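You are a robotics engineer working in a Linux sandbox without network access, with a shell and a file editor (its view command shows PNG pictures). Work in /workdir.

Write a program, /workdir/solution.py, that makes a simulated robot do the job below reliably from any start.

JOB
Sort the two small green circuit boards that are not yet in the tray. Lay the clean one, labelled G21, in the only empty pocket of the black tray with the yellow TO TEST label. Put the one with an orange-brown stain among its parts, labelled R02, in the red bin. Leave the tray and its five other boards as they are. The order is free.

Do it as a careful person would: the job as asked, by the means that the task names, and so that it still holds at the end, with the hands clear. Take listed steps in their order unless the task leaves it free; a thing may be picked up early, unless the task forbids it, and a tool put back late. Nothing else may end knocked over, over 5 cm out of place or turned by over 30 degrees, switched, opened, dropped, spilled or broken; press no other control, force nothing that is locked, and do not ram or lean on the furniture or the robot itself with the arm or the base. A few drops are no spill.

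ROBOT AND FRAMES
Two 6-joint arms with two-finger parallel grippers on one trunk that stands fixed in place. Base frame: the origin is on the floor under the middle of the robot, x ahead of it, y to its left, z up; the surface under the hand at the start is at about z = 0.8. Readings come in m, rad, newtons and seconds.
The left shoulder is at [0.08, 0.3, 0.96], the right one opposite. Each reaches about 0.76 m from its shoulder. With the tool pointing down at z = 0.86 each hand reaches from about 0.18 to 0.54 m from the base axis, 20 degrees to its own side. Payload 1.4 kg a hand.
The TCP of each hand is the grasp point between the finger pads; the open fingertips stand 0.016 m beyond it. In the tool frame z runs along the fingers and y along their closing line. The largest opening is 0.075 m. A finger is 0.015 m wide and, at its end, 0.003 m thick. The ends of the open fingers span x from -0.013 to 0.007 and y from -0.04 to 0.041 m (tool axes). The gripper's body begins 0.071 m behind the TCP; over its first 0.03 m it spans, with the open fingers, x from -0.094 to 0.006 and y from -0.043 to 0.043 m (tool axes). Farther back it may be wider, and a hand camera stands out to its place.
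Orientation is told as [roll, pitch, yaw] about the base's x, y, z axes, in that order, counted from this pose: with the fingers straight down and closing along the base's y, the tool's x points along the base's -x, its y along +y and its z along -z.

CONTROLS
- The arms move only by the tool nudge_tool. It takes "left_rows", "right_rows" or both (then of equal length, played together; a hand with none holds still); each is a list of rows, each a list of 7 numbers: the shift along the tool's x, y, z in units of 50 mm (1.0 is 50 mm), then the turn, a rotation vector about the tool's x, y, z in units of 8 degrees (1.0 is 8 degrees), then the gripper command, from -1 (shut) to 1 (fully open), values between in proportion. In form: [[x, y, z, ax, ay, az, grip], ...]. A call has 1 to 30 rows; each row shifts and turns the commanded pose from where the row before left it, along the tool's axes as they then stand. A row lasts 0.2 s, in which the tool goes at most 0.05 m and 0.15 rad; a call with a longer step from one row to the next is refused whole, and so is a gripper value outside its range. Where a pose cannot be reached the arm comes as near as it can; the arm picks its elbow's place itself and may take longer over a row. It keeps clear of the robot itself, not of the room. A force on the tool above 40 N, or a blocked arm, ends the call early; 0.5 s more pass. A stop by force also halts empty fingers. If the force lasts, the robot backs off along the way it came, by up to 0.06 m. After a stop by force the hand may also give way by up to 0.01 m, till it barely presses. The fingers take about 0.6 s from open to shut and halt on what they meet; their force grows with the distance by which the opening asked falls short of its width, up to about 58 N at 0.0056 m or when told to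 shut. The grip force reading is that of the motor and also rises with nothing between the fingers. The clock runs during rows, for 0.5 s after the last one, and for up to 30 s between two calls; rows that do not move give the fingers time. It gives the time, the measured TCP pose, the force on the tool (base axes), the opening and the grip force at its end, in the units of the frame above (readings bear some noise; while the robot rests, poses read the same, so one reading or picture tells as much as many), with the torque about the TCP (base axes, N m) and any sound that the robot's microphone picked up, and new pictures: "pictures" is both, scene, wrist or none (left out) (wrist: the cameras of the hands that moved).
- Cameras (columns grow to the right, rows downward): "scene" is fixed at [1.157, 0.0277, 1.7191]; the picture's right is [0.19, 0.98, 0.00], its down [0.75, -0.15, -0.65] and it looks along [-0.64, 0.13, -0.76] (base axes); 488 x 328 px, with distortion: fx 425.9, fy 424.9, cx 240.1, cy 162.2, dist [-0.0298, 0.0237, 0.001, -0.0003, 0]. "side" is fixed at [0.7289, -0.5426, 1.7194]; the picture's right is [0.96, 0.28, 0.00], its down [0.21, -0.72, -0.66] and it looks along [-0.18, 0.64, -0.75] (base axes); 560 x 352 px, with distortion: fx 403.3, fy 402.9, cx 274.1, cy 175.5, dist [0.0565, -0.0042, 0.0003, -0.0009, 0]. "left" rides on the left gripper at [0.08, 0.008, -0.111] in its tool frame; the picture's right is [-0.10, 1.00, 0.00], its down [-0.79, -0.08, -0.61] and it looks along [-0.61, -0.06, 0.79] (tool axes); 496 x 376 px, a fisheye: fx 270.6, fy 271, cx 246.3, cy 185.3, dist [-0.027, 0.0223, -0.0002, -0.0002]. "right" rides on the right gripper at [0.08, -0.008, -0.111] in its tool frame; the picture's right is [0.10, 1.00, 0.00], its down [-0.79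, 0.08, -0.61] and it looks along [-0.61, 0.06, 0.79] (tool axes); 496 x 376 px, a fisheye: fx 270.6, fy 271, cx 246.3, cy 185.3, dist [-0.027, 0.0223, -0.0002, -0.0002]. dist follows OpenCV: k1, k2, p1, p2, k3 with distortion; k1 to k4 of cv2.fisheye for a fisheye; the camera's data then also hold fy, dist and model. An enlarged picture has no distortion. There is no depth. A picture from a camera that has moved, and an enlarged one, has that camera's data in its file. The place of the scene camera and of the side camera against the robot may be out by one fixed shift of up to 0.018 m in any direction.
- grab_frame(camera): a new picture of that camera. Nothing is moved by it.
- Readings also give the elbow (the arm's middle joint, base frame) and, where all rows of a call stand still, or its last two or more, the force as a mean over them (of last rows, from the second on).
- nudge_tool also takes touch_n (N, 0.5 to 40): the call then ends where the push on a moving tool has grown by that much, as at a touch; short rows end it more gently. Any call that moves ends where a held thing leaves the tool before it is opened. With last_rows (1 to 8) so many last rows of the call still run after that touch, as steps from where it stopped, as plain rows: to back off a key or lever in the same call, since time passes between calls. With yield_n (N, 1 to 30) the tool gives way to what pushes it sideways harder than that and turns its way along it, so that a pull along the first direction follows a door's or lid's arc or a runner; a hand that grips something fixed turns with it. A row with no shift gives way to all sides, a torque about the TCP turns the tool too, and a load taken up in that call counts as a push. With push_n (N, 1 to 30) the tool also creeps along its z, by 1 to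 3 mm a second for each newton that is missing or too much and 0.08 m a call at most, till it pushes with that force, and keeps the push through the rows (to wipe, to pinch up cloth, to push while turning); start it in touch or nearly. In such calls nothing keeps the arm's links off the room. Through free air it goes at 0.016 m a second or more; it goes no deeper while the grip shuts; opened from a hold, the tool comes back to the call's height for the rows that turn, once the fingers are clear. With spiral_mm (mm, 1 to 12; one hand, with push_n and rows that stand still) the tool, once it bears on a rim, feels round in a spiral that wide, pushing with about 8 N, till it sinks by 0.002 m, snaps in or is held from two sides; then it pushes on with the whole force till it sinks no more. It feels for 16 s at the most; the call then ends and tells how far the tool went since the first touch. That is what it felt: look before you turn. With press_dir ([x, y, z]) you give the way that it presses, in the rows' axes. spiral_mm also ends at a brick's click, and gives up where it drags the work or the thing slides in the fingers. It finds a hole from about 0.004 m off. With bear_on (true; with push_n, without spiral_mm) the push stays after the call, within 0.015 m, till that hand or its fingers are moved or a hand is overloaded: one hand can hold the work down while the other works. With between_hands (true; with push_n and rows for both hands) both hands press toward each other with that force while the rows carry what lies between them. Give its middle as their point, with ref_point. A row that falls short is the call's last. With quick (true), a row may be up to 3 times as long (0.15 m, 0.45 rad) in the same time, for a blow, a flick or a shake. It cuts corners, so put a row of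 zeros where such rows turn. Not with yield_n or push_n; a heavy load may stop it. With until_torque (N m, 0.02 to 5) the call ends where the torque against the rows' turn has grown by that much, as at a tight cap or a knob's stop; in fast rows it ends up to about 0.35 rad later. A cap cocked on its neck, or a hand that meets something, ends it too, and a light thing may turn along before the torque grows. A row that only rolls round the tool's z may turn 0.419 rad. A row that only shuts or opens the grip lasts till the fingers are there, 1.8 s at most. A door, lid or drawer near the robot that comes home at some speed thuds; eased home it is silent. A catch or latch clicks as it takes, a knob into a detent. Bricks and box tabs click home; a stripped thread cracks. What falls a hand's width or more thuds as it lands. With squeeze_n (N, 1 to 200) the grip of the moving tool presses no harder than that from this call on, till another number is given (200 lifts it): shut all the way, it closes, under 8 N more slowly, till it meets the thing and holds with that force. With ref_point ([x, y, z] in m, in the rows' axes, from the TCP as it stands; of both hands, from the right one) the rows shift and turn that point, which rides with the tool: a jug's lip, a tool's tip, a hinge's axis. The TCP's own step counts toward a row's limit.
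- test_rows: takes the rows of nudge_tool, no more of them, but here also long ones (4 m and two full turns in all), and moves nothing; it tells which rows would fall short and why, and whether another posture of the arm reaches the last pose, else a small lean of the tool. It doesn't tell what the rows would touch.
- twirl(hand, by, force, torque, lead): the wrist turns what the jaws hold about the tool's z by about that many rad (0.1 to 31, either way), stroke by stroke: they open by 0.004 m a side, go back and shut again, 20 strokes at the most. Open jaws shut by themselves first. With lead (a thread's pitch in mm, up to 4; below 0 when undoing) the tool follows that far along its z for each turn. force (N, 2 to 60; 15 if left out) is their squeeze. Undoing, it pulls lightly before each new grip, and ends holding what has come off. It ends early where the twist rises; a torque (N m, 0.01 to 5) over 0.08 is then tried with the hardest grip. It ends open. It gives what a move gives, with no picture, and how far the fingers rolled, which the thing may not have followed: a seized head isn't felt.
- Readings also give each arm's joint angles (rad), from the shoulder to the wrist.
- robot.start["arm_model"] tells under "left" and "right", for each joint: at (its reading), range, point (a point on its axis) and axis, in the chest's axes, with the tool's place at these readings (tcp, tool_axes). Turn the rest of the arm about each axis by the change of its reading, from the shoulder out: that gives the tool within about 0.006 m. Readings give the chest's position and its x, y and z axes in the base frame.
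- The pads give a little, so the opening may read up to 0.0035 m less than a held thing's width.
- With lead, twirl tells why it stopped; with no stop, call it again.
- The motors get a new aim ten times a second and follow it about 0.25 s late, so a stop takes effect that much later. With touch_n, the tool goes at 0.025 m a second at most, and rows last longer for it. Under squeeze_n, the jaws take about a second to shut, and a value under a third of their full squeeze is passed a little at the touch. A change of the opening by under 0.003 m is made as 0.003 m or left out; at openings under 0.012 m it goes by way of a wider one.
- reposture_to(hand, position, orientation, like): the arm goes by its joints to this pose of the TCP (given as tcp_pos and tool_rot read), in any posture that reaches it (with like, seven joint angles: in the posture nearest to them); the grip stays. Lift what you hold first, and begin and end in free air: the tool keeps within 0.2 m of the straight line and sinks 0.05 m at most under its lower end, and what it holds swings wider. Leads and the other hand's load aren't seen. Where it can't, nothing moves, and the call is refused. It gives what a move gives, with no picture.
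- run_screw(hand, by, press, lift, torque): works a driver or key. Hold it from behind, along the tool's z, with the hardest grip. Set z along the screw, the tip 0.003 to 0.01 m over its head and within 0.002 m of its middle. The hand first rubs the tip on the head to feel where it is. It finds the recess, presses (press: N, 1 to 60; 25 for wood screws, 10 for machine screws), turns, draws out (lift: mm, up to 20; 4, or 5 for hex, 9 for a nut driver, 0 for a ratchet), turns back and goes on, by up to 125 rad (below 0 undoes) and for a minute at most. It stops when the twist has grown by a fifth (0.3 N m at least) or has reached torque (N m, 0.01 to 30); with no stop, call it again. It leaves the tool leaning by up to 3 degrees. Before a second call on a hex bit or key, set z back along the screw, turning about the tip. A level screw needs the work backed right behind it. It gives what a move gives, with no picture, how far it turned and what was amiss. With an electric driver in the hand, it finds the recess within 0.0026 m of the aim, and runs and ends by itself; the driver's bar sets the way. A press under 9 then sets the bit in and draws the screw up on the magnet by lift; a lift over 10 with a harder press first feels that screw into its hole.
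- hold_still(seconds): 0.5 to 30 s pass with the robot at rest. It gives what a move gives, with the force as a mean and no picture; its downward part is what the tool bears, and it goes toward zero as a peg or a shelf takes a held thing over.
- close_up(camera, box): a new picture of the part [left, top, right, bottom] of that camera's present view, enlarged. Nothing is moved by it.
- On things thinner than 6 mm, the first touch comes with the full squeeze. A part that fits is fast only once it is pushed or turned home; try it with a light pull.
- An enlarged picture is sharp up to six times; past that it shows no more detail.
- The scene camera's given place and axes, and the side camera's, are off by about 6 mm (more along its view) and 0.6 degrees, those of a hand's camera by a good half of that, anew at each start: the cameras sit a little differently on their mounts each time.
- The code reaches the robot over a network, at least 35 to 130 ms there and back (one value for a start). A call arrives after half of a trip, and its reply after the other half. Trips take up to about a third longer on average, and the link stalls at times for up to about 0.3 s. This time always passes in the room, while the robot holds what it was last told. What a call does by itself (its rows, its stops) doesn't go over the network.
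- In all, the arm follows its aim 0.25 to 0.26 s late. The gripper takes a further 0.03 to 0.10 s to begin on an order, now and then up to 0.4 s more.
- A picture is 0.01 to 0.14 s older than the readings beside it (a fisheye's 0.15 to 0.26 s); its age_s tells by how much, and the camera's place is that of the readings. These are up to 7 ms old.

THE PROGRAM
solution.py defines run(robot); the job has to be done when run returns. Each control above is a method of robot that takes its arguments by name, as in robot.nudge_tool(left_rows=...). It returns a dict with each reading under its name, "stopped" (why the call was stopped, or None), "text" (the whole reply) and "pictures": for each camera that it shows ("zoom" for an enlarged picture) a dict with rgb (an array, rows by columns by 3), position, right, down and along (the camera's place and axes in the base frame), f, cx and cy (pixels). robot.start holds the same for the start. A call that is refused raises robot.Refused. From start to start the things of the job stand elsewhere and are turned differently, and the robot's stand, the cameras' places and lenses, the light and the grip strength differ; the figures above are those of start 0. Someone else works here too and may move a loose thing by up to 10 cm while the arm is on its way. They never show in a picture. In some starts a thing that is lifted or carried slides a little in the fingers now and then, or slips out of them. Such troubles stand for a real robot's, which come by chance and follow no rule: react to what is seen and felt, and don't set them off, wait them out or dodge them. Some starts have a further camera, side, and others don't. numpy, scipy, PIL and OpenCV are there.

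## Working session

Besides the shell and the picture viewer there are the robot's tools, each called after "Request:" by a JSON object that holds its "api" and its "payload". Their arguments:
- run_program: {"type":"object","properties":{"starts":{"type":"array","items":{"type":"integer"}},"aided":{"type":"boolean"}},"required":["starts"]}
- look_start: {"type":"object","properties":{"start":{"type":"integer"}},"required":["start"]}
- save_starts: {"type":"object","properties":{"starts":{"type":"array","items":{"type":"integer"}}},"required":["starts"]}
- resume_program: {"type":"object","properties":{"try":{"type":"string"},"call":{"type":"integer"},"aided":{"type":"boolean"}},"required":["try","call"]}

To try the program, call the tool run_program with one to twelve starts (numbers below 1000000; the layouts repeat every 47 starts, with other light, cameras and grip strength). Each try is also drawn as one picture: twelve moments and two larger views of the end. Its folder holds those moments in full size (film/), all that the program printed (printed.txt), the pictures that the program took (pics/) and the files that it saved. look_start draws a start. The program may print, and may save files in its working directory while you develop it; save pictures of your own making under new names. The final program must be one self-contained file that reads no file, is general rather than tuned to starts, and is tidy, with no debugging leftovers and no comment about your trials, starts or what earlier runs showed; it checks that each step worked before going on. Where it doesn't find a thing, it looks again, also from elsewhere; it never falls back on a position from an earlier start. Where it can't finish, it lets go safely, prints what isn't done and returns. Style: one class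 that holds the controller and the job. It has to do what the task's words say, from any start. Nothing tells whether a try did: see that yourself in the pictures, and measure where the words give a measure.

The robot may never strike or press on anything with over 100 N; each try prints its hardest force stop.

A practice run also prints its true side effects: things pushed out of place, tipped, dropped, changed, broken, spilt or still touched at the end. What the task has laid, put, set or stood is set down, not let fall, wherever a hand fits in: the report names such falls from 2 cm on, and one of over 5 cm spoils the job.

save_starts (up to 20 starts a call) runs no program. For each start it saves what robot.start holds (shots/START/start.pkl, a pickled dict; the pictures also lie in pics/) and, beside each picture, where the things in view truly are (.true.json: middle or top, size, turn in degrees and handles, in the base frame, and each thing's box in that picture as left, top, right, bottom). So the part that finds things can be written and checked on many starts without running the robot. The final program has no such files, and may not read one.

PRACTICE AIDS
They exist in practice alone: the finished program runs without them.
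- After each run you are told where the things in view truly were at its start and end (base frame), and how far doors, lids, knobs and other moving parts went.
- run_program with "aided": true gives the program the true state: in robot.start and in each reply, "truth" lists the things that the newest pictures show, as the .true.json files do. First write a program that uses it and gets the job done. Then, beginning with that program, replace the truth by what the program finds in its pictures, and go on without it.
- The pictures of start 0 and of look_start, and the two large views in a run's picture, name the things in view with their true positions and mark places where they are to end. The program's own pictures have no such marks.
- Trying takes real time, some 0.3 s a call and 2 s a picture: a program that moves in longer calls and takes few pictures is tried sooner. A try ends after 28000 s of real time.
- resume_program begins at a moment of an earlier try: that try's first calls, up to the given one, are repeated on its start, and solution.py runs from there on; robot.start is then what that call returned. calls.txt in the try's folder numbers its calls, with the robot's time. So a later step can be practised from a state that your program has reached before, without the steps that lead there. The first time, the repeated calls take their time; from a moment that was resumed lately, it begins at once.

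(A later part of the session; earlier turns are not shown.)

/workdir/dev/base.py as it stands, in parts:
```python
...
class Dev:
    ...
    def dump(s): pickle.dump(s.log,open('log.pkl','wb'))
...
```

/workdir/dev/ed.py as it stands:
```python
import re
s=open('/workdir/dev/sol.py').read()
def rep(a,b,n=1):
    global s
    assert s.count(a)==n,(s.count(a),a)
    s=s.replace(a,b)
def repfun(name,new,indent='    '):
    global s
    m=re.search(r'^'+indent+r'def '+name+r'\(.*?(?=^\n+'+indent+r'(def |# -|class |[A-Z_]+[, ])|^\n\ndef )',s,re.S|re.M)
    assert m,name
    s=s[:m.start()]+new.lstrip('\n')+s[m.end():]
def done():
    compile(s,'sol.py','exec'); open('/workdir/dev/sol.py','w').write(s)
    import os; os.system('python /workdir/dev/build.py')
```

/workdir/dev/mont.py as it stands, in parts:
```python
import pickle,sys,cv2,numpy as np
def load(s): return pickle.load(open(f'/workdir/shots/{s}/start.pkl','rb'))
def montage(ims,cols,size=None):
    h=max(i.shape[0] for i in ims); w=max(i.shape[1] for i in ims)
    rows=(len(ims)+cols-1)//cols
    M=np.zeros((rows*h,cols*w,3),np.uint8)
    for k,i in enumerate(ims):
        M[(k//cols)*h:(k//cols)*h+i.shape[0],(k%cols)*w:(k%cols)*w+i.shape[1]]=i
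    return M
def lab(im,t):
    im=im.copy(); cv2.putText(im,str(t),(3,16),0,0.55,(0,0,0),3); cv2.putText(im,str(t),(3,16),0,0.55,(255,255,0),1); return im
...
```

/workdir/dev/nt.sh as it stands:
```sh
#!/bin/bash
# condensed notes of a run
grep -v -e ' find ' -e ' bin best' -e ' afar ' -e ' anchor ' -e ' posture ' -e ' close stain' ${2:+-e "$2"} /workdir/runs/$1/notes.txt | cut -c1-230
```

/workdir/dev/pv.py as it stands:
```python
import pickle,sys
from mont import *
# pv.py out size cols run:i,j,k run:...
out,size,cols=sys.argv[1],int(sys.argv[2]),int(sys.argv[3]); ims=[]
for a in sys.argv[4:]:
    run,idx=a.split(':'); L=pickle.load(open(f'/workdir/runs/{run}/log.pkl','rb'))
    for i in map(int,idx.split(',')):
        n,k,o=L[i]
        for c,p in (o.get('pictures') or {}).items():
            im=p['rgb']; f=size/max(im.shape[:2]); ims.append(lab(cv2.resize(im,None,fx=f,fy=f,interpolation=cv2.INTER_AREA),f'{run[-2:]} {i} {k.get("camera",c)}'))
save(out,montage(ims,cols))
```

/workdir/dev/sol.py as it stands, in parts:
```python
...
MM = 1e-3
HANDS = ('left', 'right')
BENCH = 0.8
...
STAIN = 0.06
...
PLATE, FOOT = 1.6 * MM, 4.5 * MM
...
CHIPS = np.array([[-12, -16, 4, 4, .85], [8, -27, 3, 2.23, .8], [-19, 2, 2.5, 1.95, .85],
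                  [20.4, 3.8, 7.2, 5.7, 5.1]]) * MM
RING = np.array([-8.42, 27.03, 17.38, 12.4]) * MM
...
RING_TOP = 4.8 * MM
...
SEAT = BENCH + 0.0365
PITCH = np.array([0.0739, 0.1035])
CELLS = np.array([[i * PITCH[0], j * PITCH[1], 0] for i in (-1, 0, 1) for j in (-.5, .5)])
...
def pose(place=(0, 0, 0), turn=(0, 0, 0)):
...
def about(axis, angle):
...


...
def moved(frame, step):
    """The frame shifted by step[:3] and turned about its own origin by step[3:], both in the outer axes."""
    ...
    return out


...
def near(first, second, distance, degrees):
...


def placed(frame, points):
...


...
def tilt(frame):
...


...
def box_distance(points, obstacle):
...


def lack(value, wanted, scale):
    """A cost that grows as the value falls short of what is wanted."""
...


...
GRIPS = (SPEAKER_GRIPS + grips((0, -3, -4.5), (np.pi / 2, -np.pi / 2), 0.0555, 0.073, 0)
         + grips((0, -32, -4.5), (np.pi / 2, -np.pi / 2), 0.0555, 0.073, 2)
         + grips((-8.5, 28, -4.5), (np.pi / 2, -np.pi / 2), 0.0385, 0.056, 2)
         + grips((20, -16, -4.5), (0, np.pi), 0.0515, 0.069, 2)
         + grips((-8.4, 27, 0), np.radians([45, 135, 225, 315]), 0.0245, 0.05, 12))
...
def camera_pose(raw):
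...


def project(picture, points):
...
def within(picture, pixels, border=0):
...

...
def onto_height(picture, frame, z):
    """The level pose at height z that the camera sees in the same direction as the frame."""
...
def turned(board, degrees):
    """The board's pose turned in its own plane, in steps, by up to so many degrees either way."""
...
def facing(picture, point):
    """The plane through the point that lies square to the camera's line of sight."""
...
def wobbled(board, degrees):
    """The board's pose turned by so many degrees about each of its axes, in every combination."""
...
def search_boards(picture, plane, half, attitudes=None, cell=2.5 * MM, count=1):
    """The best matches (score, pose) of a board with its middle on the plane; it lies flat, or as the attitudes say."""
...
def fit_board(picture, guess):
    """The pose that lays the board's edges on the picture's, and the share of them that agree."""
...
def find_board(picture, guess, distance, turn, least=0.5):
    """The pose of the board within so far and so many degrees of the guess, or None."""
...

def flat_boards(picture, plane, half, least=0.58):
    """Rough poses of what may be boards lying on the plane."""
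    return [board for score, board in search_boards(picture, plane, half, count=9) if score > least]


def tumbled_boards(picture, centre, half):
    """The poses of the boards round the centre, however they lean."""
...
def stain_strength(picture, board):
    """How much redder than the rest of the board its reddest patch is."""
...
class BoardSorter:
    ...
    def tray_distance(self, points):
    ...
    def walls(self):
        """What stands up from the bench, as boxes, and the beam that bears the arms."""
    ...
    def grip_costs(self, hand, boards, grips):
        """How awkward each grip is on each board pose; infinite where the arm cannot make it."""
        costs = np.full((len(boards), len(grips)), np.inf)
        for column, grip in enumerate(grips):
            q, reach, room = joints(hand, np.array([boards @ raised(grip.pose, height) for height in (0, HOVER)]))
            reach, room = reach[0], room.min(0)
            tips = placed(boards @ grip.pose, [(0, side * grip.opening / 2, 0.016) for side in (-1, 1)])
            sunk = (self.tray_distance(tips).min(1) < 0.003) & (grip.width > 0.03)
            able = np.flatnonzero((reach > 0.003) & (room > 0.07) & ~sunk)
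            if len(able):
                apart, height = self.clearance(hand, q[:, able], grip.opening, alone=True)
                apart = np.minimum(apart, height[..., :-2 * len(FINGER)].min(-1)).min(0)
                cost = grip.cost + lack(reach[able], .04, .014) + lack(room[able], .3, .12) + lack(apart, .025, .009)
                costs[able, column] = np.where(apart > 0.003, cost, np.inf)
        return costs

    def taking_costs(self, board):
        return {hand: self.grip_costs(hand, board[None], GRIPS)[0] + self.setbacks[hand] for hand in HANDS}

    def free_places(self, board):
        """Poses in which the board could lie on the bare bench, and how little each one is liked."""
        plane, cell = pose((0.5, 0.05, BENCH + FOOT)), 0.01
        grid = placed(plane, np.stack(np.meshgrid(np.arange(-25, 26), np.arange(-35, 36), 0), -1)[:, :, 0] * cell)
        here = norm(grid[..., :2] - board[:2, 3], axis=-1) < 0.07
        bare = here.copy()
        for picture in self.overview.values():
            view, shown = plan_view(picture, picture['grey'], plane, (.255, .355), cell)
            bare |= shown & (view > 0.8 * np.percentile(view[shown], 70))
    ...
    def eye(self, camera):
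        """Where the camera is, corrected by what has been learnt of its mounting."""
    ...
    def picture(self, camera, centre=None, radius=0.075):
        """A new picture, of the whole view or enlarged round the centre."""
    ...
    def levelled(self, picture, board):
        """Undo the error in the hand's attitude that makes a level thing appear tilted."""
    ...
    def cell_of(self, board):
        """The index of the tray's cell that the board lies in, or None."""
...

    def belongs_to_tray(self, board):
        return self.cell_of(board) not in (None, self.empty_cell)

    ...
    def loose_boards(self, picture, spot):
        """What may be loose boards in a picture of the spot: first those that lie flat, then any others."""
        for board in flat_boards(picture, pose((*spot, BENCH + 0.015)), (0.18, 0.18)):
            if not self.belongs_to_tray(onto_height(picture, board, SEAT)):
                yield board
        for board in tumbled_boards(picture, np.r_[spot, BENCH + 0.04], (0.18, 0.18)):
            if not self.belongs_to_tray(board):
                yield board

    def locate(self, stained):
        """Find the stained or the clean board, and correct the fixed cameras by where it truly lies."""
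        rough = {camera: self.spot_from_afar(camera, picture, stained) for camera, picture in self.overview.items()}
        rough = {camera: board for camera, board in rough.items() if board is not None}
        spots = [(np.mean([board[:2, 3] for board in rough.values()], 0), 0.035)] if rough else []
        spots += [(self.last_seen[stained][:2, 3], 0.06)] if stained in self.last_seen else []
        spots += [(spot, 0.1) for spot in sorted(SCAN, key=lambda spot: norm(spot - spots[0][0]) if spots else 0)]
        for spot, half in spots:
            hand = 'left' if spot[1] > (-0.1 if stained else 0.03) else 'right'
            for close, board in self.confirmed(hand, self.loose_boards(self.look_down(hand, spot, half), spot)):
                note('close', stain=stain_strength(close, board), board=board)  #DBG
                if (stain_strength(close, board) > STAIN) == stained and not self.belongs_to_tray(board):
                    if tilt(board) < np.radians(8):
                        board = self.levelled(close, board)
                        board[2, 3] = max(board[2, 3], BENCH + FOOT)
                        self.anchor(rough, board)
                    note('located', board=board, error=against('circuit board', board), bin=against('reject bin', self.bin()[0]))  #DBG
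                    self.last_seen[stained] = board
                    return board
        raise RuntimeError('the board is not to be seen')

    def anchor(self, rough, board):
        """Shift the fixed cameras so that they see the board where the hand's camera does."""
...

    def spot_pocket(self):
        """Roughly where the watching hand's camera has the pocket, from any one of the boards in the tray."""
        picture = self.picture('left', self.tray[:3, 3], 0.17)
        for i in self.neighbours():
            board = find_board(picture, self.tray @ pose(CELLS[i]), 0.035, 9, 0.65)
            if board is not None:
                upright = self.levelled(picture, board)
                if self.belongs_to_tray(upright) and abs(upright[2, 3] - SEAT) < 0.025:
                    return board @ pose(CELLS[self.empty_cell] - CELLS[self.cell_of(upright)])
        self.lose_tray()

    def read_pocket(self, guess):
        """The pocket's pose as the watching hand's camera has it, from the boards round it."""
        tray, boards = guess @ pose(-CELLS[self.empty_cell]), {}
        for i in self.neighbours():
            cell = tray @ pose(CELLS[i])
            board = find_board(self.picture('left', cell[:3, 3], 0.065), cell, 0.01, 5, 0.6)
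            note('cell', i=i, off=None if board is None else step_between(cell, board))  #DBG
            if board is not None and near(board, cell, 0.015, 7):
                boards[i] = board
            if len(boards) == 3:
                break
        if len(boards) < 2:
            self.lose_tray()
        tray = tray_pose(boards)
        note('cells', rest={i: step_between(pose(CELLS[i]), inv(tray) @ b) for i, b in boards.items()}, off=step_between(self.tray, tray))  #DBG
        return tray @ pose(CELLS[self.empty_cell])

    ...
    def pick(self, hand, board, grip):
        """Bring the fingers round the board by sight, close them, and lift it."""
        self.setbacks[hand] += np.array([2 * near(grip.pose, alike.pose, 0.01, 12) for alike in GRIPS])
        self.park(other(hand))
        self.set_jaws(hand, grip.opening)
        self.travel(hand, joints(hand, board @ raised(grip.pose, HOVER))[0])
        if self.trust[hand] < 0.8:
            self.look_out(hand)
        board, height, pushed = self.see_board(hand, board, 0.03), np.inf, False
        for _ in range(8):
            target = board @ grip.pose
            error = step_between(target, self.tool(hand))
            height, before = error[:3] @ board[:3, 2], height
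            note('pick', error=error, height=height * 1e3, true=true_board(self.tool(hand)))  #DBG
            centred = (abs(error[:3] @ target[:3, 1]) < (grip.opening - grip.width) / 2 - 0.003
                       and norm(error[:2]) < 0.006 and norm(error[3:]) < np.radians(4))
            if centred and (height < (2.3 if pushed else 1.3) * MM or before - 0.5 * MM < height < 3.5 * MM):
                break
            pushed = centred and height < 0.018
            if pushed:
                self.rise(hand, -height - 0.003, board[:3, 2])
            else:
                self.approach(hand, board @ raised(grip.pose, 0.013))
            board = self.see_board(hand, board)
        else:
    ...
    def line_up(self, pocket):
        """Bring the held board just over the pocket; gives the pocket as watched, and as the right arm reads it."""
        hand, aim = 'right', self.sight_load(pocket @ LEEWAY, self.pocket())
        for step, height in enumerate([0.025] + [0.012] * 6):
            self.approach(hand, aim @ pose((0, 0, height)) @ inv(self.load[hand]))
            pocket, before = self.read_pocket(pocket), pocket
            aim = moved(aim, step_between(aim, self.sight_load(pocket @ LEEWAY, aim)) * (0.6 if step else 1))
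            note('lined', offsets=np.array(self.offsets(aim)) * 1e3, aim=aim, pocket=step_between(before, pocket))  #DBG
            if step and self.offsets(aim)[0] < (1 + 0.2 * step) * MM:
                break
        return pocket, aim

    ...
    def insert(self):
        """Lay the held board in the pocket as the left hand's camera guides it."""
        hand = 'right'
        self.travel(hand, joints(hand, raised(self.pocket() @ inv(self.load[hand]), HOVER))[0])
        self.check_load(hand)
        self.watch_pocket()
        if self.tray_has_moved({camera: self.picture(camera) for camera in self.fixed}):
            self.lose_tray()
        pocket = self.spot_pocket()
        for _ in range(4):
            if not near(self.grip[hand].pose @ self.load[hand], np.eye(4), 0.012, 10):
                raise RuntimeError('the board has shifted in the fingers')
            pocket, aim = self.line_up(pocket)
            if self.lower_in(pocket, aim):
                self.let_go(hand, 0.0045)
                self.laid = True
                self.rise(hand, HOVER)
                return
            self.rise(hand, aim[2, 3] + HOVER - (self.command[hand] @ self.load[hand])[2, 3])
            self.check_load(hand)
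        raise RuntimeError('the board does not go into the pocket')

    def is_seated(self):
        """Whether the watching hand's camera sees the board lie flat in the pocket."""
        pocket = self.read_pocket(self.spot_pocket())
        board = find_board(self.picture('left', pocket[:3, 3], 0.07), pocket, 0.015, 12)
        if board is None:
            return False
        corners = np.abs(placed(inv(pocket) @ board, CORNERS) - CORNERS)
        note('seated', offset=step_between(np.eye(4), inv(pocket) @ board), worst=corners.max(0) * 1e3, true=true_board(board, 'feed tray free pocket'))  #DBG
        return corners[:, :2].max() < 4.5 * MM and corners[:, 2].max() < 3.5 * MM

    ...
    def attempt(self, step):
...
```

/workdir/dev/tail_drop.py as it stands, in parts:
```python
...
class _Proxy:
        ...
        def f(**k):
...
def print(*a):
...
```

```bash
cd /workdir/dev; ./nt.sh 016_start21 ' travel ' | awk '$1>=116' | cut -c1-200 | grep -v -e ' tray alike' -e fingers.hand
```

```text
118 TESTDROP d=[22.4 48 65.1] yaw=2.66 true=[ -5. -25.  13.] y-177.0 t35
118 PRINT text=Trouble: test drop.
131 located board=<0.5005 -0.2173 0.8434 y-173.4 t33.4> error=(-0.5 -8.3 -1.6|30.4 -14.0 3.5) bin=(-5.9 -1.2 -63.0|0.0 0.0 1.3)
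131 plan costs=[1.17] hand=right grip=speaker+0 lean 10 n=810
134 pick error=(-14.7 -36.2 41.6|-2.4 -0.4 1.4) height=56.4 true=[ 501. -209.  845.] y-177.0 t35
136 approach err=(-0.5 0.1 -1.3|-0.2 -0.0 0.3) lag=[-5 14 0 -4 -7 -4]
137 pick error=(-3.6 -7.0 10.1|0.4 -0.6 -0.2) height=12.7 true=[ 501. -209.  845.] y-177.0 t35
139 approach err=(-0.1 -0.2 -0.8|0.2 0.1 -0.2) lag=[-4 13 -3 1 -5 -9]
140 pick error=(-1.7 -7.0 12.6|-0.1 -0.4 -0.3) height=14.5 true=[ 501. -209.  845.] y-177.0 t35
142 approach err=(1.8 0.0 4.1|-0.0 -0.5 0.3) lag=[-4 17 6 -7 -3 -4]
143 pick error=(-1.8 -6.5 11.8|0.3 -0.1 0.1) height=13.6 true=[ 501. -209.  845.] y-177.0 t35
145 approach err=(0.1 -0.3 -1.4|-0.4 0.2 -0.1) lag=[-5 15 7 -7 -10 -6]
146 pick error=(-2.6 -7.0 9.6|-0.4 0.4 0.1) height=12.2 true=[ 501. -209.  845.] y-177.0 t35
148 approach err=(-0.9 0.2 -1.1|0.1 0.1 0.1) lag=[-5 14 3 -4 -8 -4]
149 pick error=(-3.4 -7.2 9.4|-0.2 -0.1 -0.0) height=12.3 true=[ 501. -209.  845.] y-177.0 t35
151 approach err=(0.4 -0.7 1.1|0.4 -0.3 -0.1) lag=[-1 17 0 1 -0 -4]
152 pick error=(-1.6 -7.4 11.8|0.1 -0.2 -0.1) height=13.9 true=[ 501. -209.  845.] y-177.0 t35
154 approach err=(0.1 0.4 -0.7|-0.5 0.2 -0.1) lag=[-5 16 2 -1 -11 -7]
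155 pick error=(-3.0 -5.9 10.8|0.2 -0.0 0.1) height=12.6 true=[ 501. -209.  845.] y-177.0 t35
157 approach err=(-0.2 -0.5 -0.8|0.3 -0.0 0.1) lag=[-2 14 0 1 -5 -4]
158 PRINT text=Trouble: the fingers do not come to lie round the board.
174 located board=<0.4945 -0.3526 0.8228 y177.6 t31.6> error=(-2.5 -14.6 -14.2|-31.4 -3.1 -2.4) bin=(-6.5 -2.7 -63.0|0.0 0.0 1.0)
174 plan costs=[5.93 inf 11.5] hand=right grip=speaker+0 lean 25 n=810
177 PRINT text=Trouble: the board is not where it was.
230 PRINT text=Trouble: the board is not to be seen.
245 located board=<0.5060 -0.2152 0.8317 y-178.7 t21.2> error=(5.0 -6.2 -13.3|7.3 -19.9 -1.6) bin=(-5.9 -2.8 -63.0|0.0 0.0 1.5)
245 plan costs=[3.17] hand=right grip=speaker+0 lean 10 n=810
248 PRINT text=Trouble: the board is not where it was.
300 PRINT text=Trouble: the board is not to be seen.
322 located board=<0.5030 -0.2050 0.8241 y178.4 t34.4> error=(2.0 4.0 -20.9|5.7 -34.0 -4.5) bin=(-6.0 -1.3 -63.0|0.0 0.0 0.6)
322 plan costs=[7.01 inf 6.88] hand=right grip=speaker+0 lean -5 place=<0.4500 -0.0600 0.8045 y-40.0 t0.0> n=810
325 PRINT text=Trouble: the board is not where it was.
327 PRINT text=Not done: The clean board is not in its pocket.
```

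```bash
cd /workdir/dev; ./nt.sh 016_start16 ' travel ' | awk '$1>=88' | cut -c1-170 | grep -v -e fingers.hand -e ' approach ' | awk '/ pick /{n++; if(n>2) next} !/ pick /{n=0} {print}'; echo; ./nt.sh 016_start19 ' travel ' | awk '$1>=120 && $1<225' | cut -c1-170 | grep  -e TEST -e located -e plan -e PRINT -e closed -e ' load '; for s in 14 17; do ./nt.sh 016_start$s | grep -e TEST | cut -c1-150; done
```

```text
 89 TESTDROP d=[-27.2 47.8 73.3] yaw=13 true=[ 29. -57.  38.] y-172.0 t0
 89 PRINT text=Trouble: test drop.
 93 tray alike=[0.922 0.907]
 98 located board=<0.5050 -0.2396 0.8744 y-168.1 t0.0> error=(-6.0 1.4 4.4|-0.0 -0.0 3.9) bin=(-8.5 3.2 -63.0|0.0 0.0 -0.1)
 98 plan costs=[2.07] hand=right grip=speaker+0 lean 15 n=1080
101 pick error=(-11.6 0.3 54.1|2.4 3.8 -1.3) height=54.8 true=[ 511. -241.  870.] y-172.0 t0
104 pick error=(2.3 0.8 11.8|-0.2 0.0 0.7) height=11.6 true=[ 511. -241.  870.] y-172.0 t0
106 PRINT text=Trouble: the board is not where it was.
110 tray alike=[0.868 0.963]
115 located board=<0.5356 -0.2686 0.8556 y164.8 t30.0> error=(7.6 3.4 6.6|29.6 5.1 1.7) bin=(-8.5 3.1 -63.0|0.0 0.0 -0.1)
115 plan costs=[3.98 inf 9.07] hand=right grip=speaker+0 lean 20 n=1080
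118 pick error=(11.7 -10.8 56.8|0.6 0.3 0.6) height=55.8 true=[ 528. -272.  849.] y163.0 t33
121 pick error=(6.7 -5.7 16.3|1.6 -0.4 -0.3) height=17.5 true=[ 528. -272.  849.] y163.0 t33
138 PRINT text=Trouble: the fingers do not come to lie round the board.
144 tray alike=[0.667 0.748]
148 located board=<0.5373 -0.2642 0.8521 y164.0 t29.6> error=(4.3 -0.2 3.1|29.2 4.6 1.9) bin=(-8.4 3.1 -63.0|0.0 0.0 -0.1)
148 plan costs=[5.97 inf 11] hand=right grip=speaker+0 lean 20 n=1080
151 pick error=(6.1 -18.4 52.8|-0.3 0.5 -0.1) height=55.4 true=[ 533. -264.  849.] y162.0 t33
154 pick error=(1.8 -20.1 16.3|-1.0 0.3 -0.7) height=24 true=[ 533. -264.  849.] y162.0 t33
175 PRINT text=Trouble: the fingers do not come to lie round the board.
180 tray alike=[0.641 0.714]
185 located board=<0.5383 -0.2622 0.8515 y163.7 t29.7> error=(5.3 -0.2 2.5|29.4 4.4 1.6) bin=(-8.5 3.2 -63.0|0.0 0.0 -0.1)
185 plan costs=[6.34 inf 11.4] hand=right grip=speaker+0 lean 35 n=1080
188 pick error=(9.8 -21.6 51.5|1.4 -0.4 0.1) height=56.2 true=[ 533. -262.  849.] y162.0 t33
191 pick error=(5.4 -8.2 16.9|-0.1 -1.5 0.2) height=19.1 true=[ 533. -262.  849.] y162.0 t33
207 PRINT text=Trouble: the board is not where it was.
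212 tray alike=[0.284 0.289]
220 tray spot=[0.589 -0.356] n=6 layout=<0.5908 -0.3386 0.8421 y-168.9 t1.5> cell=4
220 tray tray=<0.5874 -0.3389 0.8365 y-168.9 t0.0> z=0.84 error=(5.4 14.1 4.5|0.0 0.0 4.1)
226 located board=<0.5003 -0.2931 0.8481 y175.3 t29.0> error=(8.3 -6.1 1.1|29.0 0.4 4.2) bin=(-8.4 3.1 -63.0|0.0 0.0 -0.1)
226 plan costs=[7.75 inf 12.6] hand=right grip=speaker+0 lean 10 n=1044
229 pick error=(12.0 -20.9 54.5|-0.4 0.3 0.4) height=58.1 true=[ 492. -287.  847.] y171.0 t31
232 pick error=(7.8 -8.8 9.8|0.0 0.7 0.8) height=12.8 true=[ 492. -286.  847.] y171.0 t31
253 PRINT text=Trouble: the fingers do not come to lie round the board.
258 tray alike=[0.245 0.323]
265 tray spot=[0.561 -0.357] n=5
273 tray spot=[0.549 -0.351] n=5 layout=<0.5644 -0.3409 0.8435 y-168.1 t1.5> cell=4
273 tray tray=<0.5600 -0.3411 0.8365 y-168.1 t0.0> z=0.842 error=(6.0 13.9 4.5|0.0 0.0 4.9)
283 located board=<0.4690 -0.2981 0.8469 y176.3 t28.6> error=(5.0 -8.1 -0.1|28.6 1.4 3.3) bin=(-8.4 3.1 -63.0|0.0 0.0 -0.1)
283 plan costs=[6.87 inf 11.6] hand=right grip=speaker+0 lean 5 n=1044
286 pick error=(12.5 -23.6 53.9|-1.1 0.0 0.4) height=59.1 true=[ 464. -290.  847.] y173.0 t31
289 pick error=(7.4 -10.2 9.1|-1.2 0.2 0.6) height=13 true=[ 464. -290.  847.] y173.0 t31
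310 PRINT text=Trouble: the fingers do not come to lie round the board.
313 PRINT text=Not done: The clean board is not in its pocket.

122 TESTDROP d=[-21.6 77 60] yaw=21.3 true=[ 10. -24.  14.] y169.0 t32
122 PRINT text=Trouble: test drop.
132 located board=<0.4793 -0.0663 0.8383 y163.8 t35.9> error=(-6.7 6.7 -7.7|36.0 -0.7 -5.0) bin=(-7.7 0.9 -63.0|0.0 0.0 1.4)
132 plan costs=[6.06 inf inf] hand=right grip=speaker+0 lean 10 n=414
159 PRINT text=Trouble: the fingers do not come to lie round the board.
171 located board=<0.4919 -0.0727 0.8494 y163.6 t33.9> error=(5.9 0.3 3.4|33.9 -1.1 -5.3) bin=(-7.2 1.3 -63.0|0.0 0.0 1.6)
171 plan costs=[3.8 inf 21.1] hand=right grip=speaker+0 lean 10 n=414
189 closed gap=23.1 force=31.1
191 load off=(6.1 -0.3 -1.0|-0.8 -1.5 0.1) gap=23.1
194 TESTDROP d=[-14.2 1.44 62.9] yaw=0.154 true=[17. 17. 12.] y179.0 t0
194 PRINT text=Trouble: test drop.
203 located board=<0.4729 -0.1065 0.8413 y176.2 t0.0> error=(-2.1 -1.5 -2.7|0.0 0.0 -2.8) bin=(-7.2 0.8 -63.0|0.0 0.0 1.4)
203 plan costs=[1.47] hand=right grip=speaker+0 lean 10 n=414
215 closed gap=23.8 force=30.1
217 load off=(1.3 -0.4 -2.2|0.3 -0.1 -0.6) gap=23.8
220 TESTDROP d=[11.1 7.8 55.2] yaw=-1.58 true=[ 0. 12. 12.] y169.0 t0
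220 PRINT text=Trouble: test drop.
116 TESTDROP d=[-29.8 72.6 64.5] yaw=-10.7 true=[ 30. -73.  38.] y170.0 t0
143 TESTDROP d=[11.5 47.3 69.5] yaw=12.2 true=[-17. -13.  12.] y160.0 t0
167 TESTDROP d=[-12.5 18.3 67.8] yaw=-6.67 true=[  7. -18.  12.] y176.0 t0
108 TESTDROP d=[0.131 5.3 63.2] yaw=-1.33 true=[ 5. -1. 11.] y180.0 t11
139 TESTDROP d=[-16.4 86.7 61.9] yaw=0.845 true=[ 22. -72.  38.] y-179.0 t0
170 TESTDROP d=[19.6 12.7 58.8] yaw=4.27 true=[-5. -0.  9.] y-175.0 t7
```

```bash
cd /workdir/dev; python pv.py d1.png 330 4 016_start12:109,112,115,167 016_start21:130,157,173,176; grep -n -e ' find ' ../runs/016_start12/notes.txt | awk '$2>=110 && $2<=192' | cut -c1-70 | tr '\n' ';' | cut -c1-1500
```

```text
(no output)
```

View /workdir/view/d1.png

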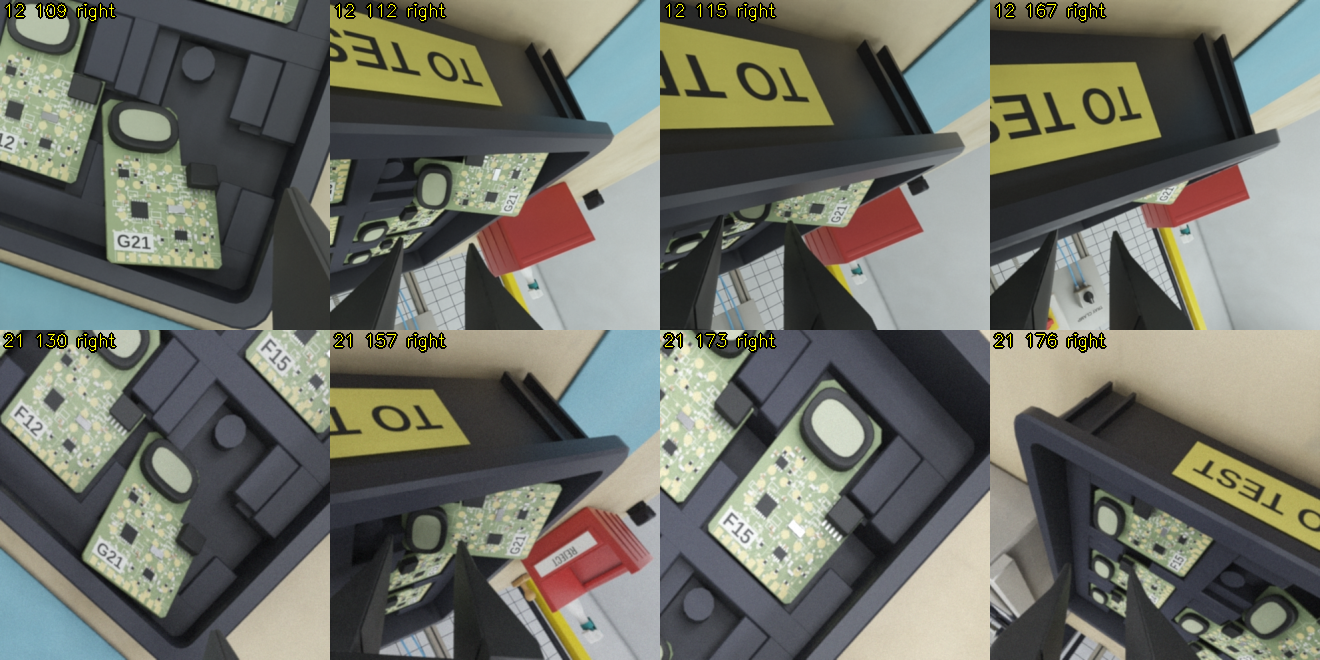

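```bash
cd /workdir/dev; cat replay.py
cat > o7.py <<'EOF'
import pickle,sys,time,numpy as np,cv2
G={'note':lambda *a,**k:None}; exec(open('sol.py').read(),G); globals().update(G)
def pic(raw):
    grey=np.sqrt(raw['rgb'].astype(np.float32).mean(2))
    return dict(raw,pose=camera_pose(raw),grey=grey,smooth=cv2.GaussianBlur(grey,(0,0),.8),hidden=np.zeros(grey.shape,np.uint8))
S=[]
for run,lo in (('016_start21',118),('016_start12',90),('016_start16',106),('016_start19',122),('010_start20',160)):
    L=pickle.load(open(f'../runs/{run}/log.pkl','rb'))
    for i,(n,k,o) in enumerate(L):
        if i>lo and n=='grab_frame' and k['camera'] in ('left','right'):
            T=[t for t in o.get('truth',[]) if t['name']=='circuit board' and t['tilt']>20]
            if not T: continue
            p=pic(o['pictures'][k['camera']]); c=np.array(T[0]['centre']); ray=c-p['pose'][:3,3]
            if within(p,project(p,c),30) and norm(ray)>.2: S.append((run,i,p,c,T[0]))
pickle.dump(S,open('tumbled.pkl','wb')); print(len(S))
EOF
python o7.py
cat > o8.py <<'EOF'
import pickle,sys,time,numpy as np,cv2
G={'note':lambda *a,**k:None}; exec(open('sol.py').read(),G); globals().update(G)
ok=0
for run,i,p,c,T in pickle.load(open('tumbled.pkl','rb')):
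    t=time.time(); ray=c-p['pose'][:3,3]; out=[]; hit=False
    for b in tumbled_boards(p,np.r_[c[:2]+(.02,-.02),BENCH+.04],(.18,.18)):
        d=norm(np.cross(b[:3,3]-c,ray/norm(ray))); good=d<.025 and abs(np.degrees(tilt(b))-T['tilt'])<12
        out.append('%s%.0f/%.0f'%('*'*int(good),d*1e3,np.degrees(tilt(b)))); hit|=good
    ok+=hit; print(run[-2:],i,'OK ' if hit else 'BAD','dist %.2f slant %.0f'%(norm(ray),np.degrees(np.arccos(-ray[2]/norm(ray)))),' '.join(out),'%.0fs'%(time.time()-t))
print(ok)
EOF
python o8.py
```

```text
"""Replay a logged try with that try's own solution.py up to a call; gives the sorter in that state."""
import pickle,types,os,numpy as np
class Stop(BaseException): pass
def replay(run,upto):
    L=pickle.load(open(f'/workdir/runs/{run}/log.pkl','rb'))
    src=open(f'/workdir/runs/{run}/solution.py').read().split('import pickle as _pickle')[0]
    M=types.ModuleType('m'); M.note=lambda *a,**k:None; M.describe=M.against=M.true_board=lambda *a:None; M.print=lambda *a:None
    exec(src,M.__dict__)
    class R:
        start=L[0][2]; Refused=KeyError; i=0
        def __getattr__(s,n):
            def f(**k):
                s.i+=1
                if s.i>upto: raise Stop
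                assert L[s.i][0]==n,(s.i,n,L[s.i][0]); return L[s.i][2]
            return f
    S=M.BoardSorter(R())
    try: S.run()
    except Stop: pass
    return S,L
def adopt(S):
    import sol
    T=sol.BoardSorter(types.SimpleNamespace(start=S.robot.start,Refused=KeyError))
    T.__dict__.update({k:v for k,v in S.__dict__.items() if k not in('robot','grip')})
    T.grip={h:g and sol.Grip(*g) for h,g in S.grip.items()}
    return T
def saved(run,upto):
    import sol
    f=f'/workdir/dev/state_{run}_{upto}.pkl'
    if not os.path.exists(f):
        T=adopt(replay(run,upto)[0]); pickle.dump(T,open(f,'wb'))
    return pickle.load(open(f,'rb'))
52
21 127 OK  dist 0.28 slant 5 140/12 *4/32 78/6 9s
21 170 BAD dist 0.28 slant 2 7/16 139/40 78/7 9s
21 192 BAD dist 0.36 slant 28 156/2 198/2 9s
21 197 OK  dist 0.32 slant 14 143/6 *2/29 187/7 10s
21 204 BAD dist 0.34 slant 23 44/5 9s
21 208 OK  dist 0.33 slant 13 193/4 153/6 *6/41 81/13 9s
21 240 BAD dist 0.30 slant 24  9s
21 243 OK  dist 0.33 slant 23 205/1 *12/31 9s
21 258 BAD dist 0.29 slant 2 4/13 135/33 78/6 10s
21 264 OK  dist 0.36 slant 29 *15/36 148/3 10s
21 268 OK  dist 0.36 slant 25 *10/39 9s
21 275 OK  dist 0.34 slant 19 *16/29 9s
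21 281 BAD dist 0.33 slant 14 64/6 9s
21 309 BAD dist 0.28 slant 1 3/21 77/6 8s
21 319 OK  dist 0.36 slant 30 *16/37 144/6 9s
12 99 BAD dist 0.28 slant 4 76/33 10s
12 104 BAD dist 0.31 slant 6 2/14 147/2 79/37 128/4 11s
12 126 BAD dist 0.28 slant 2 79/2 148/3 4/22 190/2 10s
12 132 OK  dist 0.31 slant 7 *4/36 77/35 190/3 141/4 131/37 11s
12 154 BAD dist 0.28 slant 2 3/23 79/28 146/3 194/67 10s
12 159 BAD dist 0.32 slant 7 6/16 152/45 80/3 133/34 10s
12 178 BAD dist 0.28 slant 2 149/3 79/2 194/2 10s
12 182 BAD dist 0.31 slant 7 5/13 147/1 133/3 81/35 10s
12 201 OK  dist 0.29 slant 2 *4/35 80/28 147/3 195/3 10s
12 221 BAD dist 0.28 slant 1 2/23 76/5 145/4 9s
16 112 OK  dist 0.28 slant 10 178/72 *9/30 102/45 158/68 216/85 10s
16 145 OK  dist 0.27 slant 4 *4/28 96/8 167/69 157/53 10s
16 182 OK  dist 0.28 slant 2 *5/28 161/7 97/7 174/60 218/69 10s
16 213 OK  dist 0.27 slant 11 *6/32 10s
16 224 OK  dist 0.28 slant 9 *10/30 97/13 10s
16 259 OK  dist 0.32 slant 10 *6/28 93/4 205/7 10s
16 266 OK  dist 0.31 slant 9 *6/26 91/4 154/23 204/48 10s
16 278 OK  dist 0.28 slant 7 *9/29 94/16 163/9 10s
19 130 OK  dist 0.29 slant 11 *12/35 77/6 10s
19 168 OK  dist 0.25 slant 6 *4/32 88/1 202/1 10s
20 168 OK  dist 0.29 slant 6 140/4 202/63 274/71 *2/60 10s
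20 180 BAD dist 0.46 slant 45  10s
20 185 OK  dist 0.35 slant 20 *11/59 10s
20 189 OK  dist 0.32 slant 7 *7/60 9s
20 194 OK  dist 0.39 slant 34 258/2 *10/59 9s
20 239 BAD dist 0.37 slant 37  10s
20 254 OK  dist 0.34 slant 19 *12/60 136/2 217/3 183/5 10s
20 258 OK  dist 0.32 slant 6 *7/60 144/0 10s
20 264 BAD dist 0.39 slant 32 256/1 10s
20 281 BAD dist 0.37 slant 38  11s
20 284 BAD dist 0.62 slant 57  10s
20 294 OK  dist 0.34 slant 22 *13/59 211/3 235/2 11s
20 298 OK  dist 0.32 slant 5 *8/60 11s
20 320 BAD dist 0.36 slant 38  11s
20 337 OK  dist 0.35 slant 21 131/2 226/4 191/2 *14/59 11s
20 341 OK  dist 0.32 slant 6 *7/60 11s
20 347 BAD dist 0.35 slant 31 256/2 10s
30
```

```bash
cd /workdir/dev; cat > o9.py <<'EOF'
import pickle,sys,time,os,numpy as np,cv2
G={'note':lambda *a,**k:None}; exec(open('sol.py').read(),G); globals().update(G)
D=pickle.load(open('tumbled.pkl','rb'))
def stage1(picture,centre,half):
    plane = facing(picture, centre)
    leans = [about('z', 2 * np.pi * way / ways) @ about('x', np.radians(degrees))
             for degrees, ways in ((0, 1), (28, 7), (46, 11), (62, 15)) for way in range(ways)]
    attitudes = plane @ np.concatenate([turned(lean, 180)[::2] for lean in leans])
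    out=[]
    for sc, board in search_boards(picture, plane, half, attitudes, count=16):
        screen = facing(picture, board[:3, 3])
        board = screen @ inv(plane) @ pose(centre - board[:3, 3]) @ board
        b0=board
        for degrees in (14, 14, 7, 7):
            s2,board = search_boards(picture, facing(picture, board[:3, 3]), (.01, .01), wobbled(board, degrees), 1.5 * MM)[0]
        out.append((sc,b0,s2,board))
    return out
if not os.path.exists('stage1.pkl'):
    pickle.dump([stage1(p,np.r_[c[:2]+(.02,-.02),BENCH+.04],(.18,.18)) for run,i,p,c,T in D],open('stage1.pkl','wb'))
C=pickle.load(open('stage1.pkl','rb'))
def mirrored(picture,board):
    line=picture['pose'][:3,3]-board[:3,3]
    return moved(board,np.r_[0,0,0,np.pi*line/norm(line)])@about('z',np.pi)
def fit2(p,b): return fit_board(p,fit_board(p,b)[0])
def settled(p,guess,deg=20):
    best=max((fit2(p,b) for b in (guess,mirrored(p,guess))),key=lambda f:f[1])
    while 0.3<best[1]<0.85:
        starts=[*wobbled(best[0],deg)[1::3],mirrored(p,best[0])]
        trial=max((fit2(p,b) for b in starts),key=lambda f:f[1])
        if trial[1]<best[1]+.02: break
        best=trial
    return best
ok=0;t0=time.time()
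for (run,i,p,c,T),cand in zip(D,C):
    ray=c-p['pose'][:3,3]; out=[]; hit=False
    if norm(ray)>.345 and run[-2:]=='20': continue
    for k,(sc,b0,s2,b) in enumerate(cand):
        d0=norm(np.cross(b[:3,3]-c,ray/norm(ray)))
        b,sh=settled(p,b)
        d=norm(np.cross(b[:3,3]-c,ray/norm(ray))); good=d<.025 and abs(np.degrees(tilt(b))-T['tilt'])<10
        if sh>.5 or d0<.02: out.append('%s%.0f/%.0f:%.0f(%d,%.0f)'%('*'*int(good),d*1e3,np.degrees(tilt(b)),sh*100,k,s2*100))
        hit|=good and sh>.5
    ok+=hit; print(run[-2:],i,'OK ' if hit else 'BAD',' '.join(out))
print(ok,time.time()-t0)
EOF
timeout 575 python o9.py > o9.txt; cut -c1-170 o9.txt
```

```text
21 127 OK  139/13:57(0,79) *4/31:64(1,86) 78/3:80(3,80)
21 170 OK  *6/30:67(0,81) 134/3:72(1,80) 78/6:79(5,77)
21 192 BAD 155/2:73(0,85) 197/5:71(1,75)
21 197 OK  143/6:73(0,84) *2/29:74(1,82) 190/1:76(2,84)
21 204 BAD 45/5:70(0,78)
21 208 OK  191/2:73(0,81) 153/6:77(1,86) *7/33:68(2,81) 81/10:76(3,79)
21 240 BAD 
21 243 BAD 202/4:74(0,77) 158/3:73(1,77) 12/20:62(2,80)
21 258 OK  *4/29:71(0,81) 130/3:72(2,76) 78/9:79(4,75)
21 264 OK  *15/35:72(0,83) 148/2:72(1,83)
21 268 OK  *10/29:66(0,76)
21 275 OK  *16/29:66(0,85)
21 281 BAD 66/16:72(0,79)
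21 309 OK  *4/30:68(0,80) 78/6:80(4,77)
21 319 OK  *16/37:69(0,83) 144/6:72(1,82)
12 99 OK  *3/38:78(0,82) 74/3:81(1,80) 123/46:72(2,78)
12 104 OK  *3/37:72(0,82) 146/3:78(1,82) 77/4:87(2,77) 129/2:74(4,82)
12 126 OK  78/3:82(0,86) 149/4:80(1,83) *5/36:72(2,80) 195/4:73(3,82)
12 132 OK  *4/35:72(0,83) 75/4:89(1,76) 190/3:75(2,81) 143/3:77(4,82) 126/3:72(5,76)
12 154 OK  *4/36:76(0,81) 78/4:84(1,80) 147/4:78(2,84) 193/2:69(3,77)
12 159 OK  *6/34:74(0,80) 152/45:69(1,78) 80/2:82(2,86) 148/3:76(3,75) 132/2:67(4,78)
12 178 OK  149/4:76(0,84) 79/4:77(1,86) *5/36:70(2,80) 194/2:71(3,83) 131/9:60(4,78)
12 182 OK  *5/35:77(0,80) 148/3:68(1,83) 134/30:76(2,83) 78/3:82(3,77) 146/3:81(4,73)
12 201 OK  *4/35:69(0,87) 79/4:86(1,79) 147/3:76(2,84) 194/3:70(3,83) 153/7:57(4,71)
12 221 OK  *4/37:74(0,83) 76/4:84(1,84) 145/4:80(2,82)
16 112 OK  171/6:86(0,74) *9/30:78(1,82) 99/9:83(2,80) 157/7:78(3,79) 210/7:81(4,76)
16 145 OK  *5/28:81(0,85) 96/8:88(1,87) 168/7:86(2,75) 159/7:82(3,78)
16 182 OK  *5/29:76(0,84) 161/8:82(1,87) 97/8:89(2,87) 169/5:89(3,77) 212/8:82(4,78)
16 213 OK  *5/32:73(1,84) 200/4:79(7,75)
16 224 OK  *10/30:74(0,82) 97/12:86(3,86)
16 259 OK  *6/32:76(0,85) 93/6:86(1,86) 204/6:83(4,85)
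16 266 OK  *6/32:78(0,84) 91/7:89(1,85) 152/4:82(5,85) 203/5:82(6,81)
16 278 OK  *9/31:73(0,83) 93/9:86(2,82) 162/8:85(5,82) 209/7:79(6,74)
19 130 OK  *12/34:76(0,88) 78/5:84(1,80)
19 168 OK  *3/34:77(0,84) 88/1:82(1,79) 202/1:74(5,78)
20 168 OK  140/4:82(0,86) 201/4:83(1,76) 265/4:78(2,80) *2/61:90(3,86)
20 189 OK  *6/60:98(0,89)
20 254 OK  *12/60:99(0,87) 136/3:85(3,79) 217/4:81(4,80) 194/2:82(7,72) 264/91:66(8,74)
20 258 OK  *7/60:95(0,88) 145/2:66(1,78)
20 294 OK  *13/60:96(0,89) 210/2:79(4,75)
20 298 OK  *8/60:96(0,88) 146/5:57(1,74)
20 341 OK  *6/60:92(0,90)
37 76.05526423454285
```

```bash
cd /workdir/dev; for r in ../runs/01[2456]_*; do awk '/ pick /{n++} / closed /{printf "%d ", n; n=0} /PRINT/{n=0}' $r/notes.txt 2>/dev/null; done | tr ' ' '\n' | sort -n | uniq -c | tr '\n' ';'; echo
cat > e9.py <<'EOF'
from ed import *
repfun('flat_boards','''def best_lean(picture, guess):
    """Like fit_board, but it tries other leans too, for as long as that makes more of the edges agree."""
    best, starts = (guess, 0), [guess]
    while True:
        line = picture['pose'][:3, 3] - best[0][:3, 3]
        starts.append(moved(best[0], np.r_[0, 0, 0, np.pi * line / norm(line)]) @ about('z', np.pi))
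        trial = max((fit_board(picture, fit_board(picture, start)[0]) for start in starts), key=lambda fit: fit[1])
        if trial[1] < best[1] + 0.02:
            return best
        if not 0.3 < trial[1] < 0.85:
            return trial
        best, starts = trial, list(wobbled(trial[0], 20)[1::3])


def flat_boards(picture, plane, half, least=0.58):
    """Rough poses of what may be boards lying on the plane."""
    return [board for score, board in search_boards(picture, plane, half, count=9) if score > least]
''',indent='')
rep("""attitudes, count=16):
        screen = facing(picture, board[:3, 3])
        board = screen @ inv(plane) @ pose(centre - board[:3, 3]) @ board
        for degrees in (14, 14, 7, 7):
            board = search_boards(picture, facing(picture, board[:3, 3]), (.01, .01), wobbled(board, degrees), 1.5 * MM)[0][1]
        board = find_board(picture, board, 0.006, 0)
        if board is not None:
            yield board
""","""attitudes, count=12):
        board = facing(picture, board[:3, 3]) @ inv(plane) @ pose(centre - board[:3, 3]) @ board
        for degrees in (14, 14, 7, 7):
            screen = facing(picture, board[:3, 3])
            board = search_boards(picture, screen, (.01, .01), wobbled(board, degrees), 1.5 * MM)[0][1]
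        board, share = best_lean(picture, board)
        if share > 0.5:
            yield board
""")
rep("""            sunk = (self.tray_distance(tips).min(1) < 0.003) & (grip.width > 0.03)
            able = np.flatnonzero((reach > 0.003) & (room > 0.07) & ~sunk)
""","""            above = self.tray_distance(tips).min(1)
            able = np.flatnonzero((reach > 0.003) & (room > 0.07) & ((above > 0.003) | (grip.width < 0.03)))
""")
rep("""                cost = grip.cost + lack(reach[able], .04, .014) + lack(room[able], .3, .12) + lack(apart, .025, .009)
""","""                cost = (grip.cost + lack(reach[able], .04, .014) + lack(room[able], .3, .12) + lack(apart, .025, .009)
                        + lack(above[able], -.002, .004))
""")
repfun('taking_costs','''    def taking_costs(self, board):
        """For each hand the cost of each grip on the board, with a wall between camera and board counted in."""
        parts = placed(board, np.r_[np.c_[CHIPS[:, :2], CHIPS[:, 4]], [(*RING[:2], RING_TOP)]])
        costs = {}
        for hand in HANDS:
            eyes = np.array([board @ grip.pose @ self.mount[hand] for grip in GRIPS])[:, None, :3, 3]
            rays = np.linspace(parts, eyes, 25)[2:]
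            hidden = np.any([box_distance(rays, wall) < 0 for wall in self.walls()], (0, 1)).mean(1)
            costs[hand] = self.grip_costs(hand, board[None], GRIPS)[0] + self.setbacks[hand] + 20 * hidden
        return costs
''')
repfun('cell_of','''    def cell_of(self, board, play=PITCH / 2):
        """The index of the tray's cell that the board lies in, or None."""
        local = inv(self.tray) @ board
        inside = np.flatnonzero((np.abs(local[:2, 3] - CELLS[:, :2]) < play).all(1))
        return inside[0] if len(inside) and near(local, np.eye(4), 1, 15) else None
''')
repfun('belongs_to_tray','''    def belongs_to_tray(self, board, play=PITCH / 2):
        return self.cell_of(board, play) not in (None, self.empty_cell)
''')
rep("""        for board in flat_boards(picture, pose((*spot, BENCH + 0.015)), (0.18, 0.18)):
            if not self.belongs_to_tray(onto_height(picture, board, SEAT)):
                yield board
        for board in tumbled_boards(picture, np.r_[spot, BENCH + 0.04], (0.18, 0.18)):
            if not self.belongs_to_tray(board):
                yield board
""","""        for board in flat_boards(picture, pose((*spot, BENCH + 0.015)), (0.18, 0.18)):
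            if not self.belongs_to_tray(onto_height(picture, board, SEAT)):
                yield board
        for board in tumbled_boards(picture, np.r_[spot, BENCH + 0.04], (0.18, 0.18)):
            if not self.belongs_to_tray(onto_height(picture, board, SEAT), 0.02):
                yield board

    def measure_loose(self, hand, close, board):
        \"\"\"The board's pose without the error in the hand's attitude; None if it may be one of the tray's own.\"\"\"
        board = best_lean(close, board)[0]
        if self.tray_distance(board[:3, 3]) < 0.04:
            pocket = self.attempt(lambda: self.read_pocket(hand, self.spot_pocket(hand)))
            if pocket is False:
                return None
            correction = self.pocket() @ inv(pocket)
            seen = onto_height({'pose': correction @ close['pose']}, correction @ board, SEAT)
            return None if self.belongs_to_tray(seen, 0.01) else correction @ board
        if tilt(board) < np.radians(8):
            board = self.levelled(close, board)
            board[2, 3] = max(board[2, 3], BENCH + FOOT)
        return board
""")
rep("""                if (stain_strength(close, board) > STAIN) == stained and not self.belongs_to_tray(board):
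                    if tilt(board) < np.radians(8):
                        board = self.levelled(close, board)
                        board[2, 3] = max(board[2, 3], BENCH + FOOT)
                        self.anchor(rough, board)
""","""                wanted = (stain_strength(close, board) > STAIN) == stained
                board = self.measure_loose(hand, close, board) if wanted else None
                if board is not None:
                    self.anchor(rough, board)
""")
rep("""    def spot_pocket(self):
        \"\"\"Roughly where the watching hand's camera has the pocket, from any one of the boards in the tray.\"\"\"
        picture = self.picture('left', self.tray[:3, 3], 0.17)
""","""    def spot_pocket(self, hand):
        \"\"\"Roughly where the hand's camera has the pocket, from any one of the boards in the tray.\"\"\"
        picture = self.picture(hand, self.tray[:3, 3], 0.17)
""")
rep("""    def read_pocket(self, guess):
        \"\"\"The pocket's pose as the watching hand's camera has it, from the boards round it.\"\"\"
""","""    def read_pocket(self, hand, guess):
        \"\"\"The pocket's pose as the hand's camera has it, from the boards round it.\"\"\"
""")
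rep("find_board(self.picture('left', cell[:3, 3], 0.065)","find_board(self.picture(hand, cell[:3, 3], 0.065)")
rep("pocket, before = self.read_pocket(pocket), pocket\n","before = pocket  #DBG\n            pocket = self.read_pocket('left', pocket)\n")
rep("        pocket = self.spot_pocket()\n","        pocket = self.spot_pocket('left')\n")
rep("self.read_pocket(self.spot_pocket())","self.read_pocket('left', self.spot_pocket('left'))")
rep("""            centred = (abs(error[:3] @ target[:3, 1]) < (grip.opening - grip.width) / 2 - 0.003
                       and norm(error[:2]) < 0.006 and norm(error[3:]) < np.radians(4))
""","""            centred = (abs(error[:3] @ target[:3, 1]) < (grip.opening - grip.width) / 2 - 0.003
                       and norm(error[:3] @ board[:3, :2]) < 0.006 and norm(error[3:]) < np.radians(4))
""")
rep("""        for _ in range(8):
            target = board @ grip.pose""","""        for _ in range(6):
            target = board @ grip.pose""")
done()
EOF
python e9.py; cp tail_drop.py tail.py; python build.py; cat o3.py | head -30
```

```text
     53 3;     27 4;      7 5;      1 6;
1514 lines
unused: []
1514 lines
unused: []
from off import *
sol.describe=lambda g:('speaker' if g.width<.03 else 'edge%.0f:'%(placed(g.pose,[[0,0,.016]])[0,1]*100))+'%+d lean %d'%(round(np.degrees(heading(g.pose@about('y',g.lean)@about('x',np.pi)))),round(np.degrees(g.lean)))
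class R:
    Refused=KeyError
def make(s):
    d=load(s); T=truth(s); r=R(); r.start=d; b=BoardSorter(r); b.state=dict(d)
    b.overview={c:prep(d['pictures'][c]) for c in b.fixed}; b.bins={'scene':(T['bin'],1)}; b.tray=T['tray']; b.empty_cell=int(np.argmin(norm(placed(b.tray,CELLS)-T['pocket'][:3,3],axis=1)))
    b.front=min(T['stained'][0,3],b.tray[0,3]-TRAY_HALF[0]+.04)
    def put(h,t):
        b.command[h]=t; b.state[h+'_tcp_pos']=t[:3,3]; b.state[h+'_tool_rot']=Rotation.from_matrix((t@about('y',np.pi))[:3,:3]).as_euler('xyz')
    b.put=put; b.follow=lambda h,p:put(h,links(h,np.array(p[-1]))[2])
    for h in HANDS: put(h,PARKED[h])
    return b,T
def last(tag): return [k for a,k in NOTES if a[0]==tag][-1]
if __name__=='__main__':
  print(joints('left',PARKED['left']))
  for s in map(int,sys.argv[1:]) if sys.argv[1:] else range(34):
    b,T=make(s); t0=time.time()
    c=b.grip_costs('left',T['stained'][None],GRIPS)[0]; g=GRIPS[c.argmin()]
    b.travel('left',joints('left',raised(T['stained']@g.pose,HOVER))[0]); b.load['left']=inv(g.pose); b.state['left_finger_gap']=g.width
    q=b.release_posture('left'); r=last('release'); b.travel('left',lifted(q,BIN_SWING)); tr=last('travel'); b.load['left']=None; b.park('left'); t1=time.time()
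    out=f"{s:2d} R02 {c.min():.1f} {sol.describe(g)} drop {r['z']*1e3:.0f} t{r['tilt']:.0f} ap{r['apart']*1e3:.0f} in{r['inside']*1e3:.0f} room{tr['room']*1e3:.0f} | "
    try:
        h,g,place=b.plan_clean(T['clean']); p=last('plan'); out+=f"{np.round(p['costs'],1)} {h} {sol.describe(g)} {None if place is None else (place[:2,3].round(2),round(np.degrees(heading(place))))}"
    except RuntimeError as e: out+=str(e)
    print(out,f'{t1-t0:.1f} {time.time()-t1:.1f}',flush=True)
```

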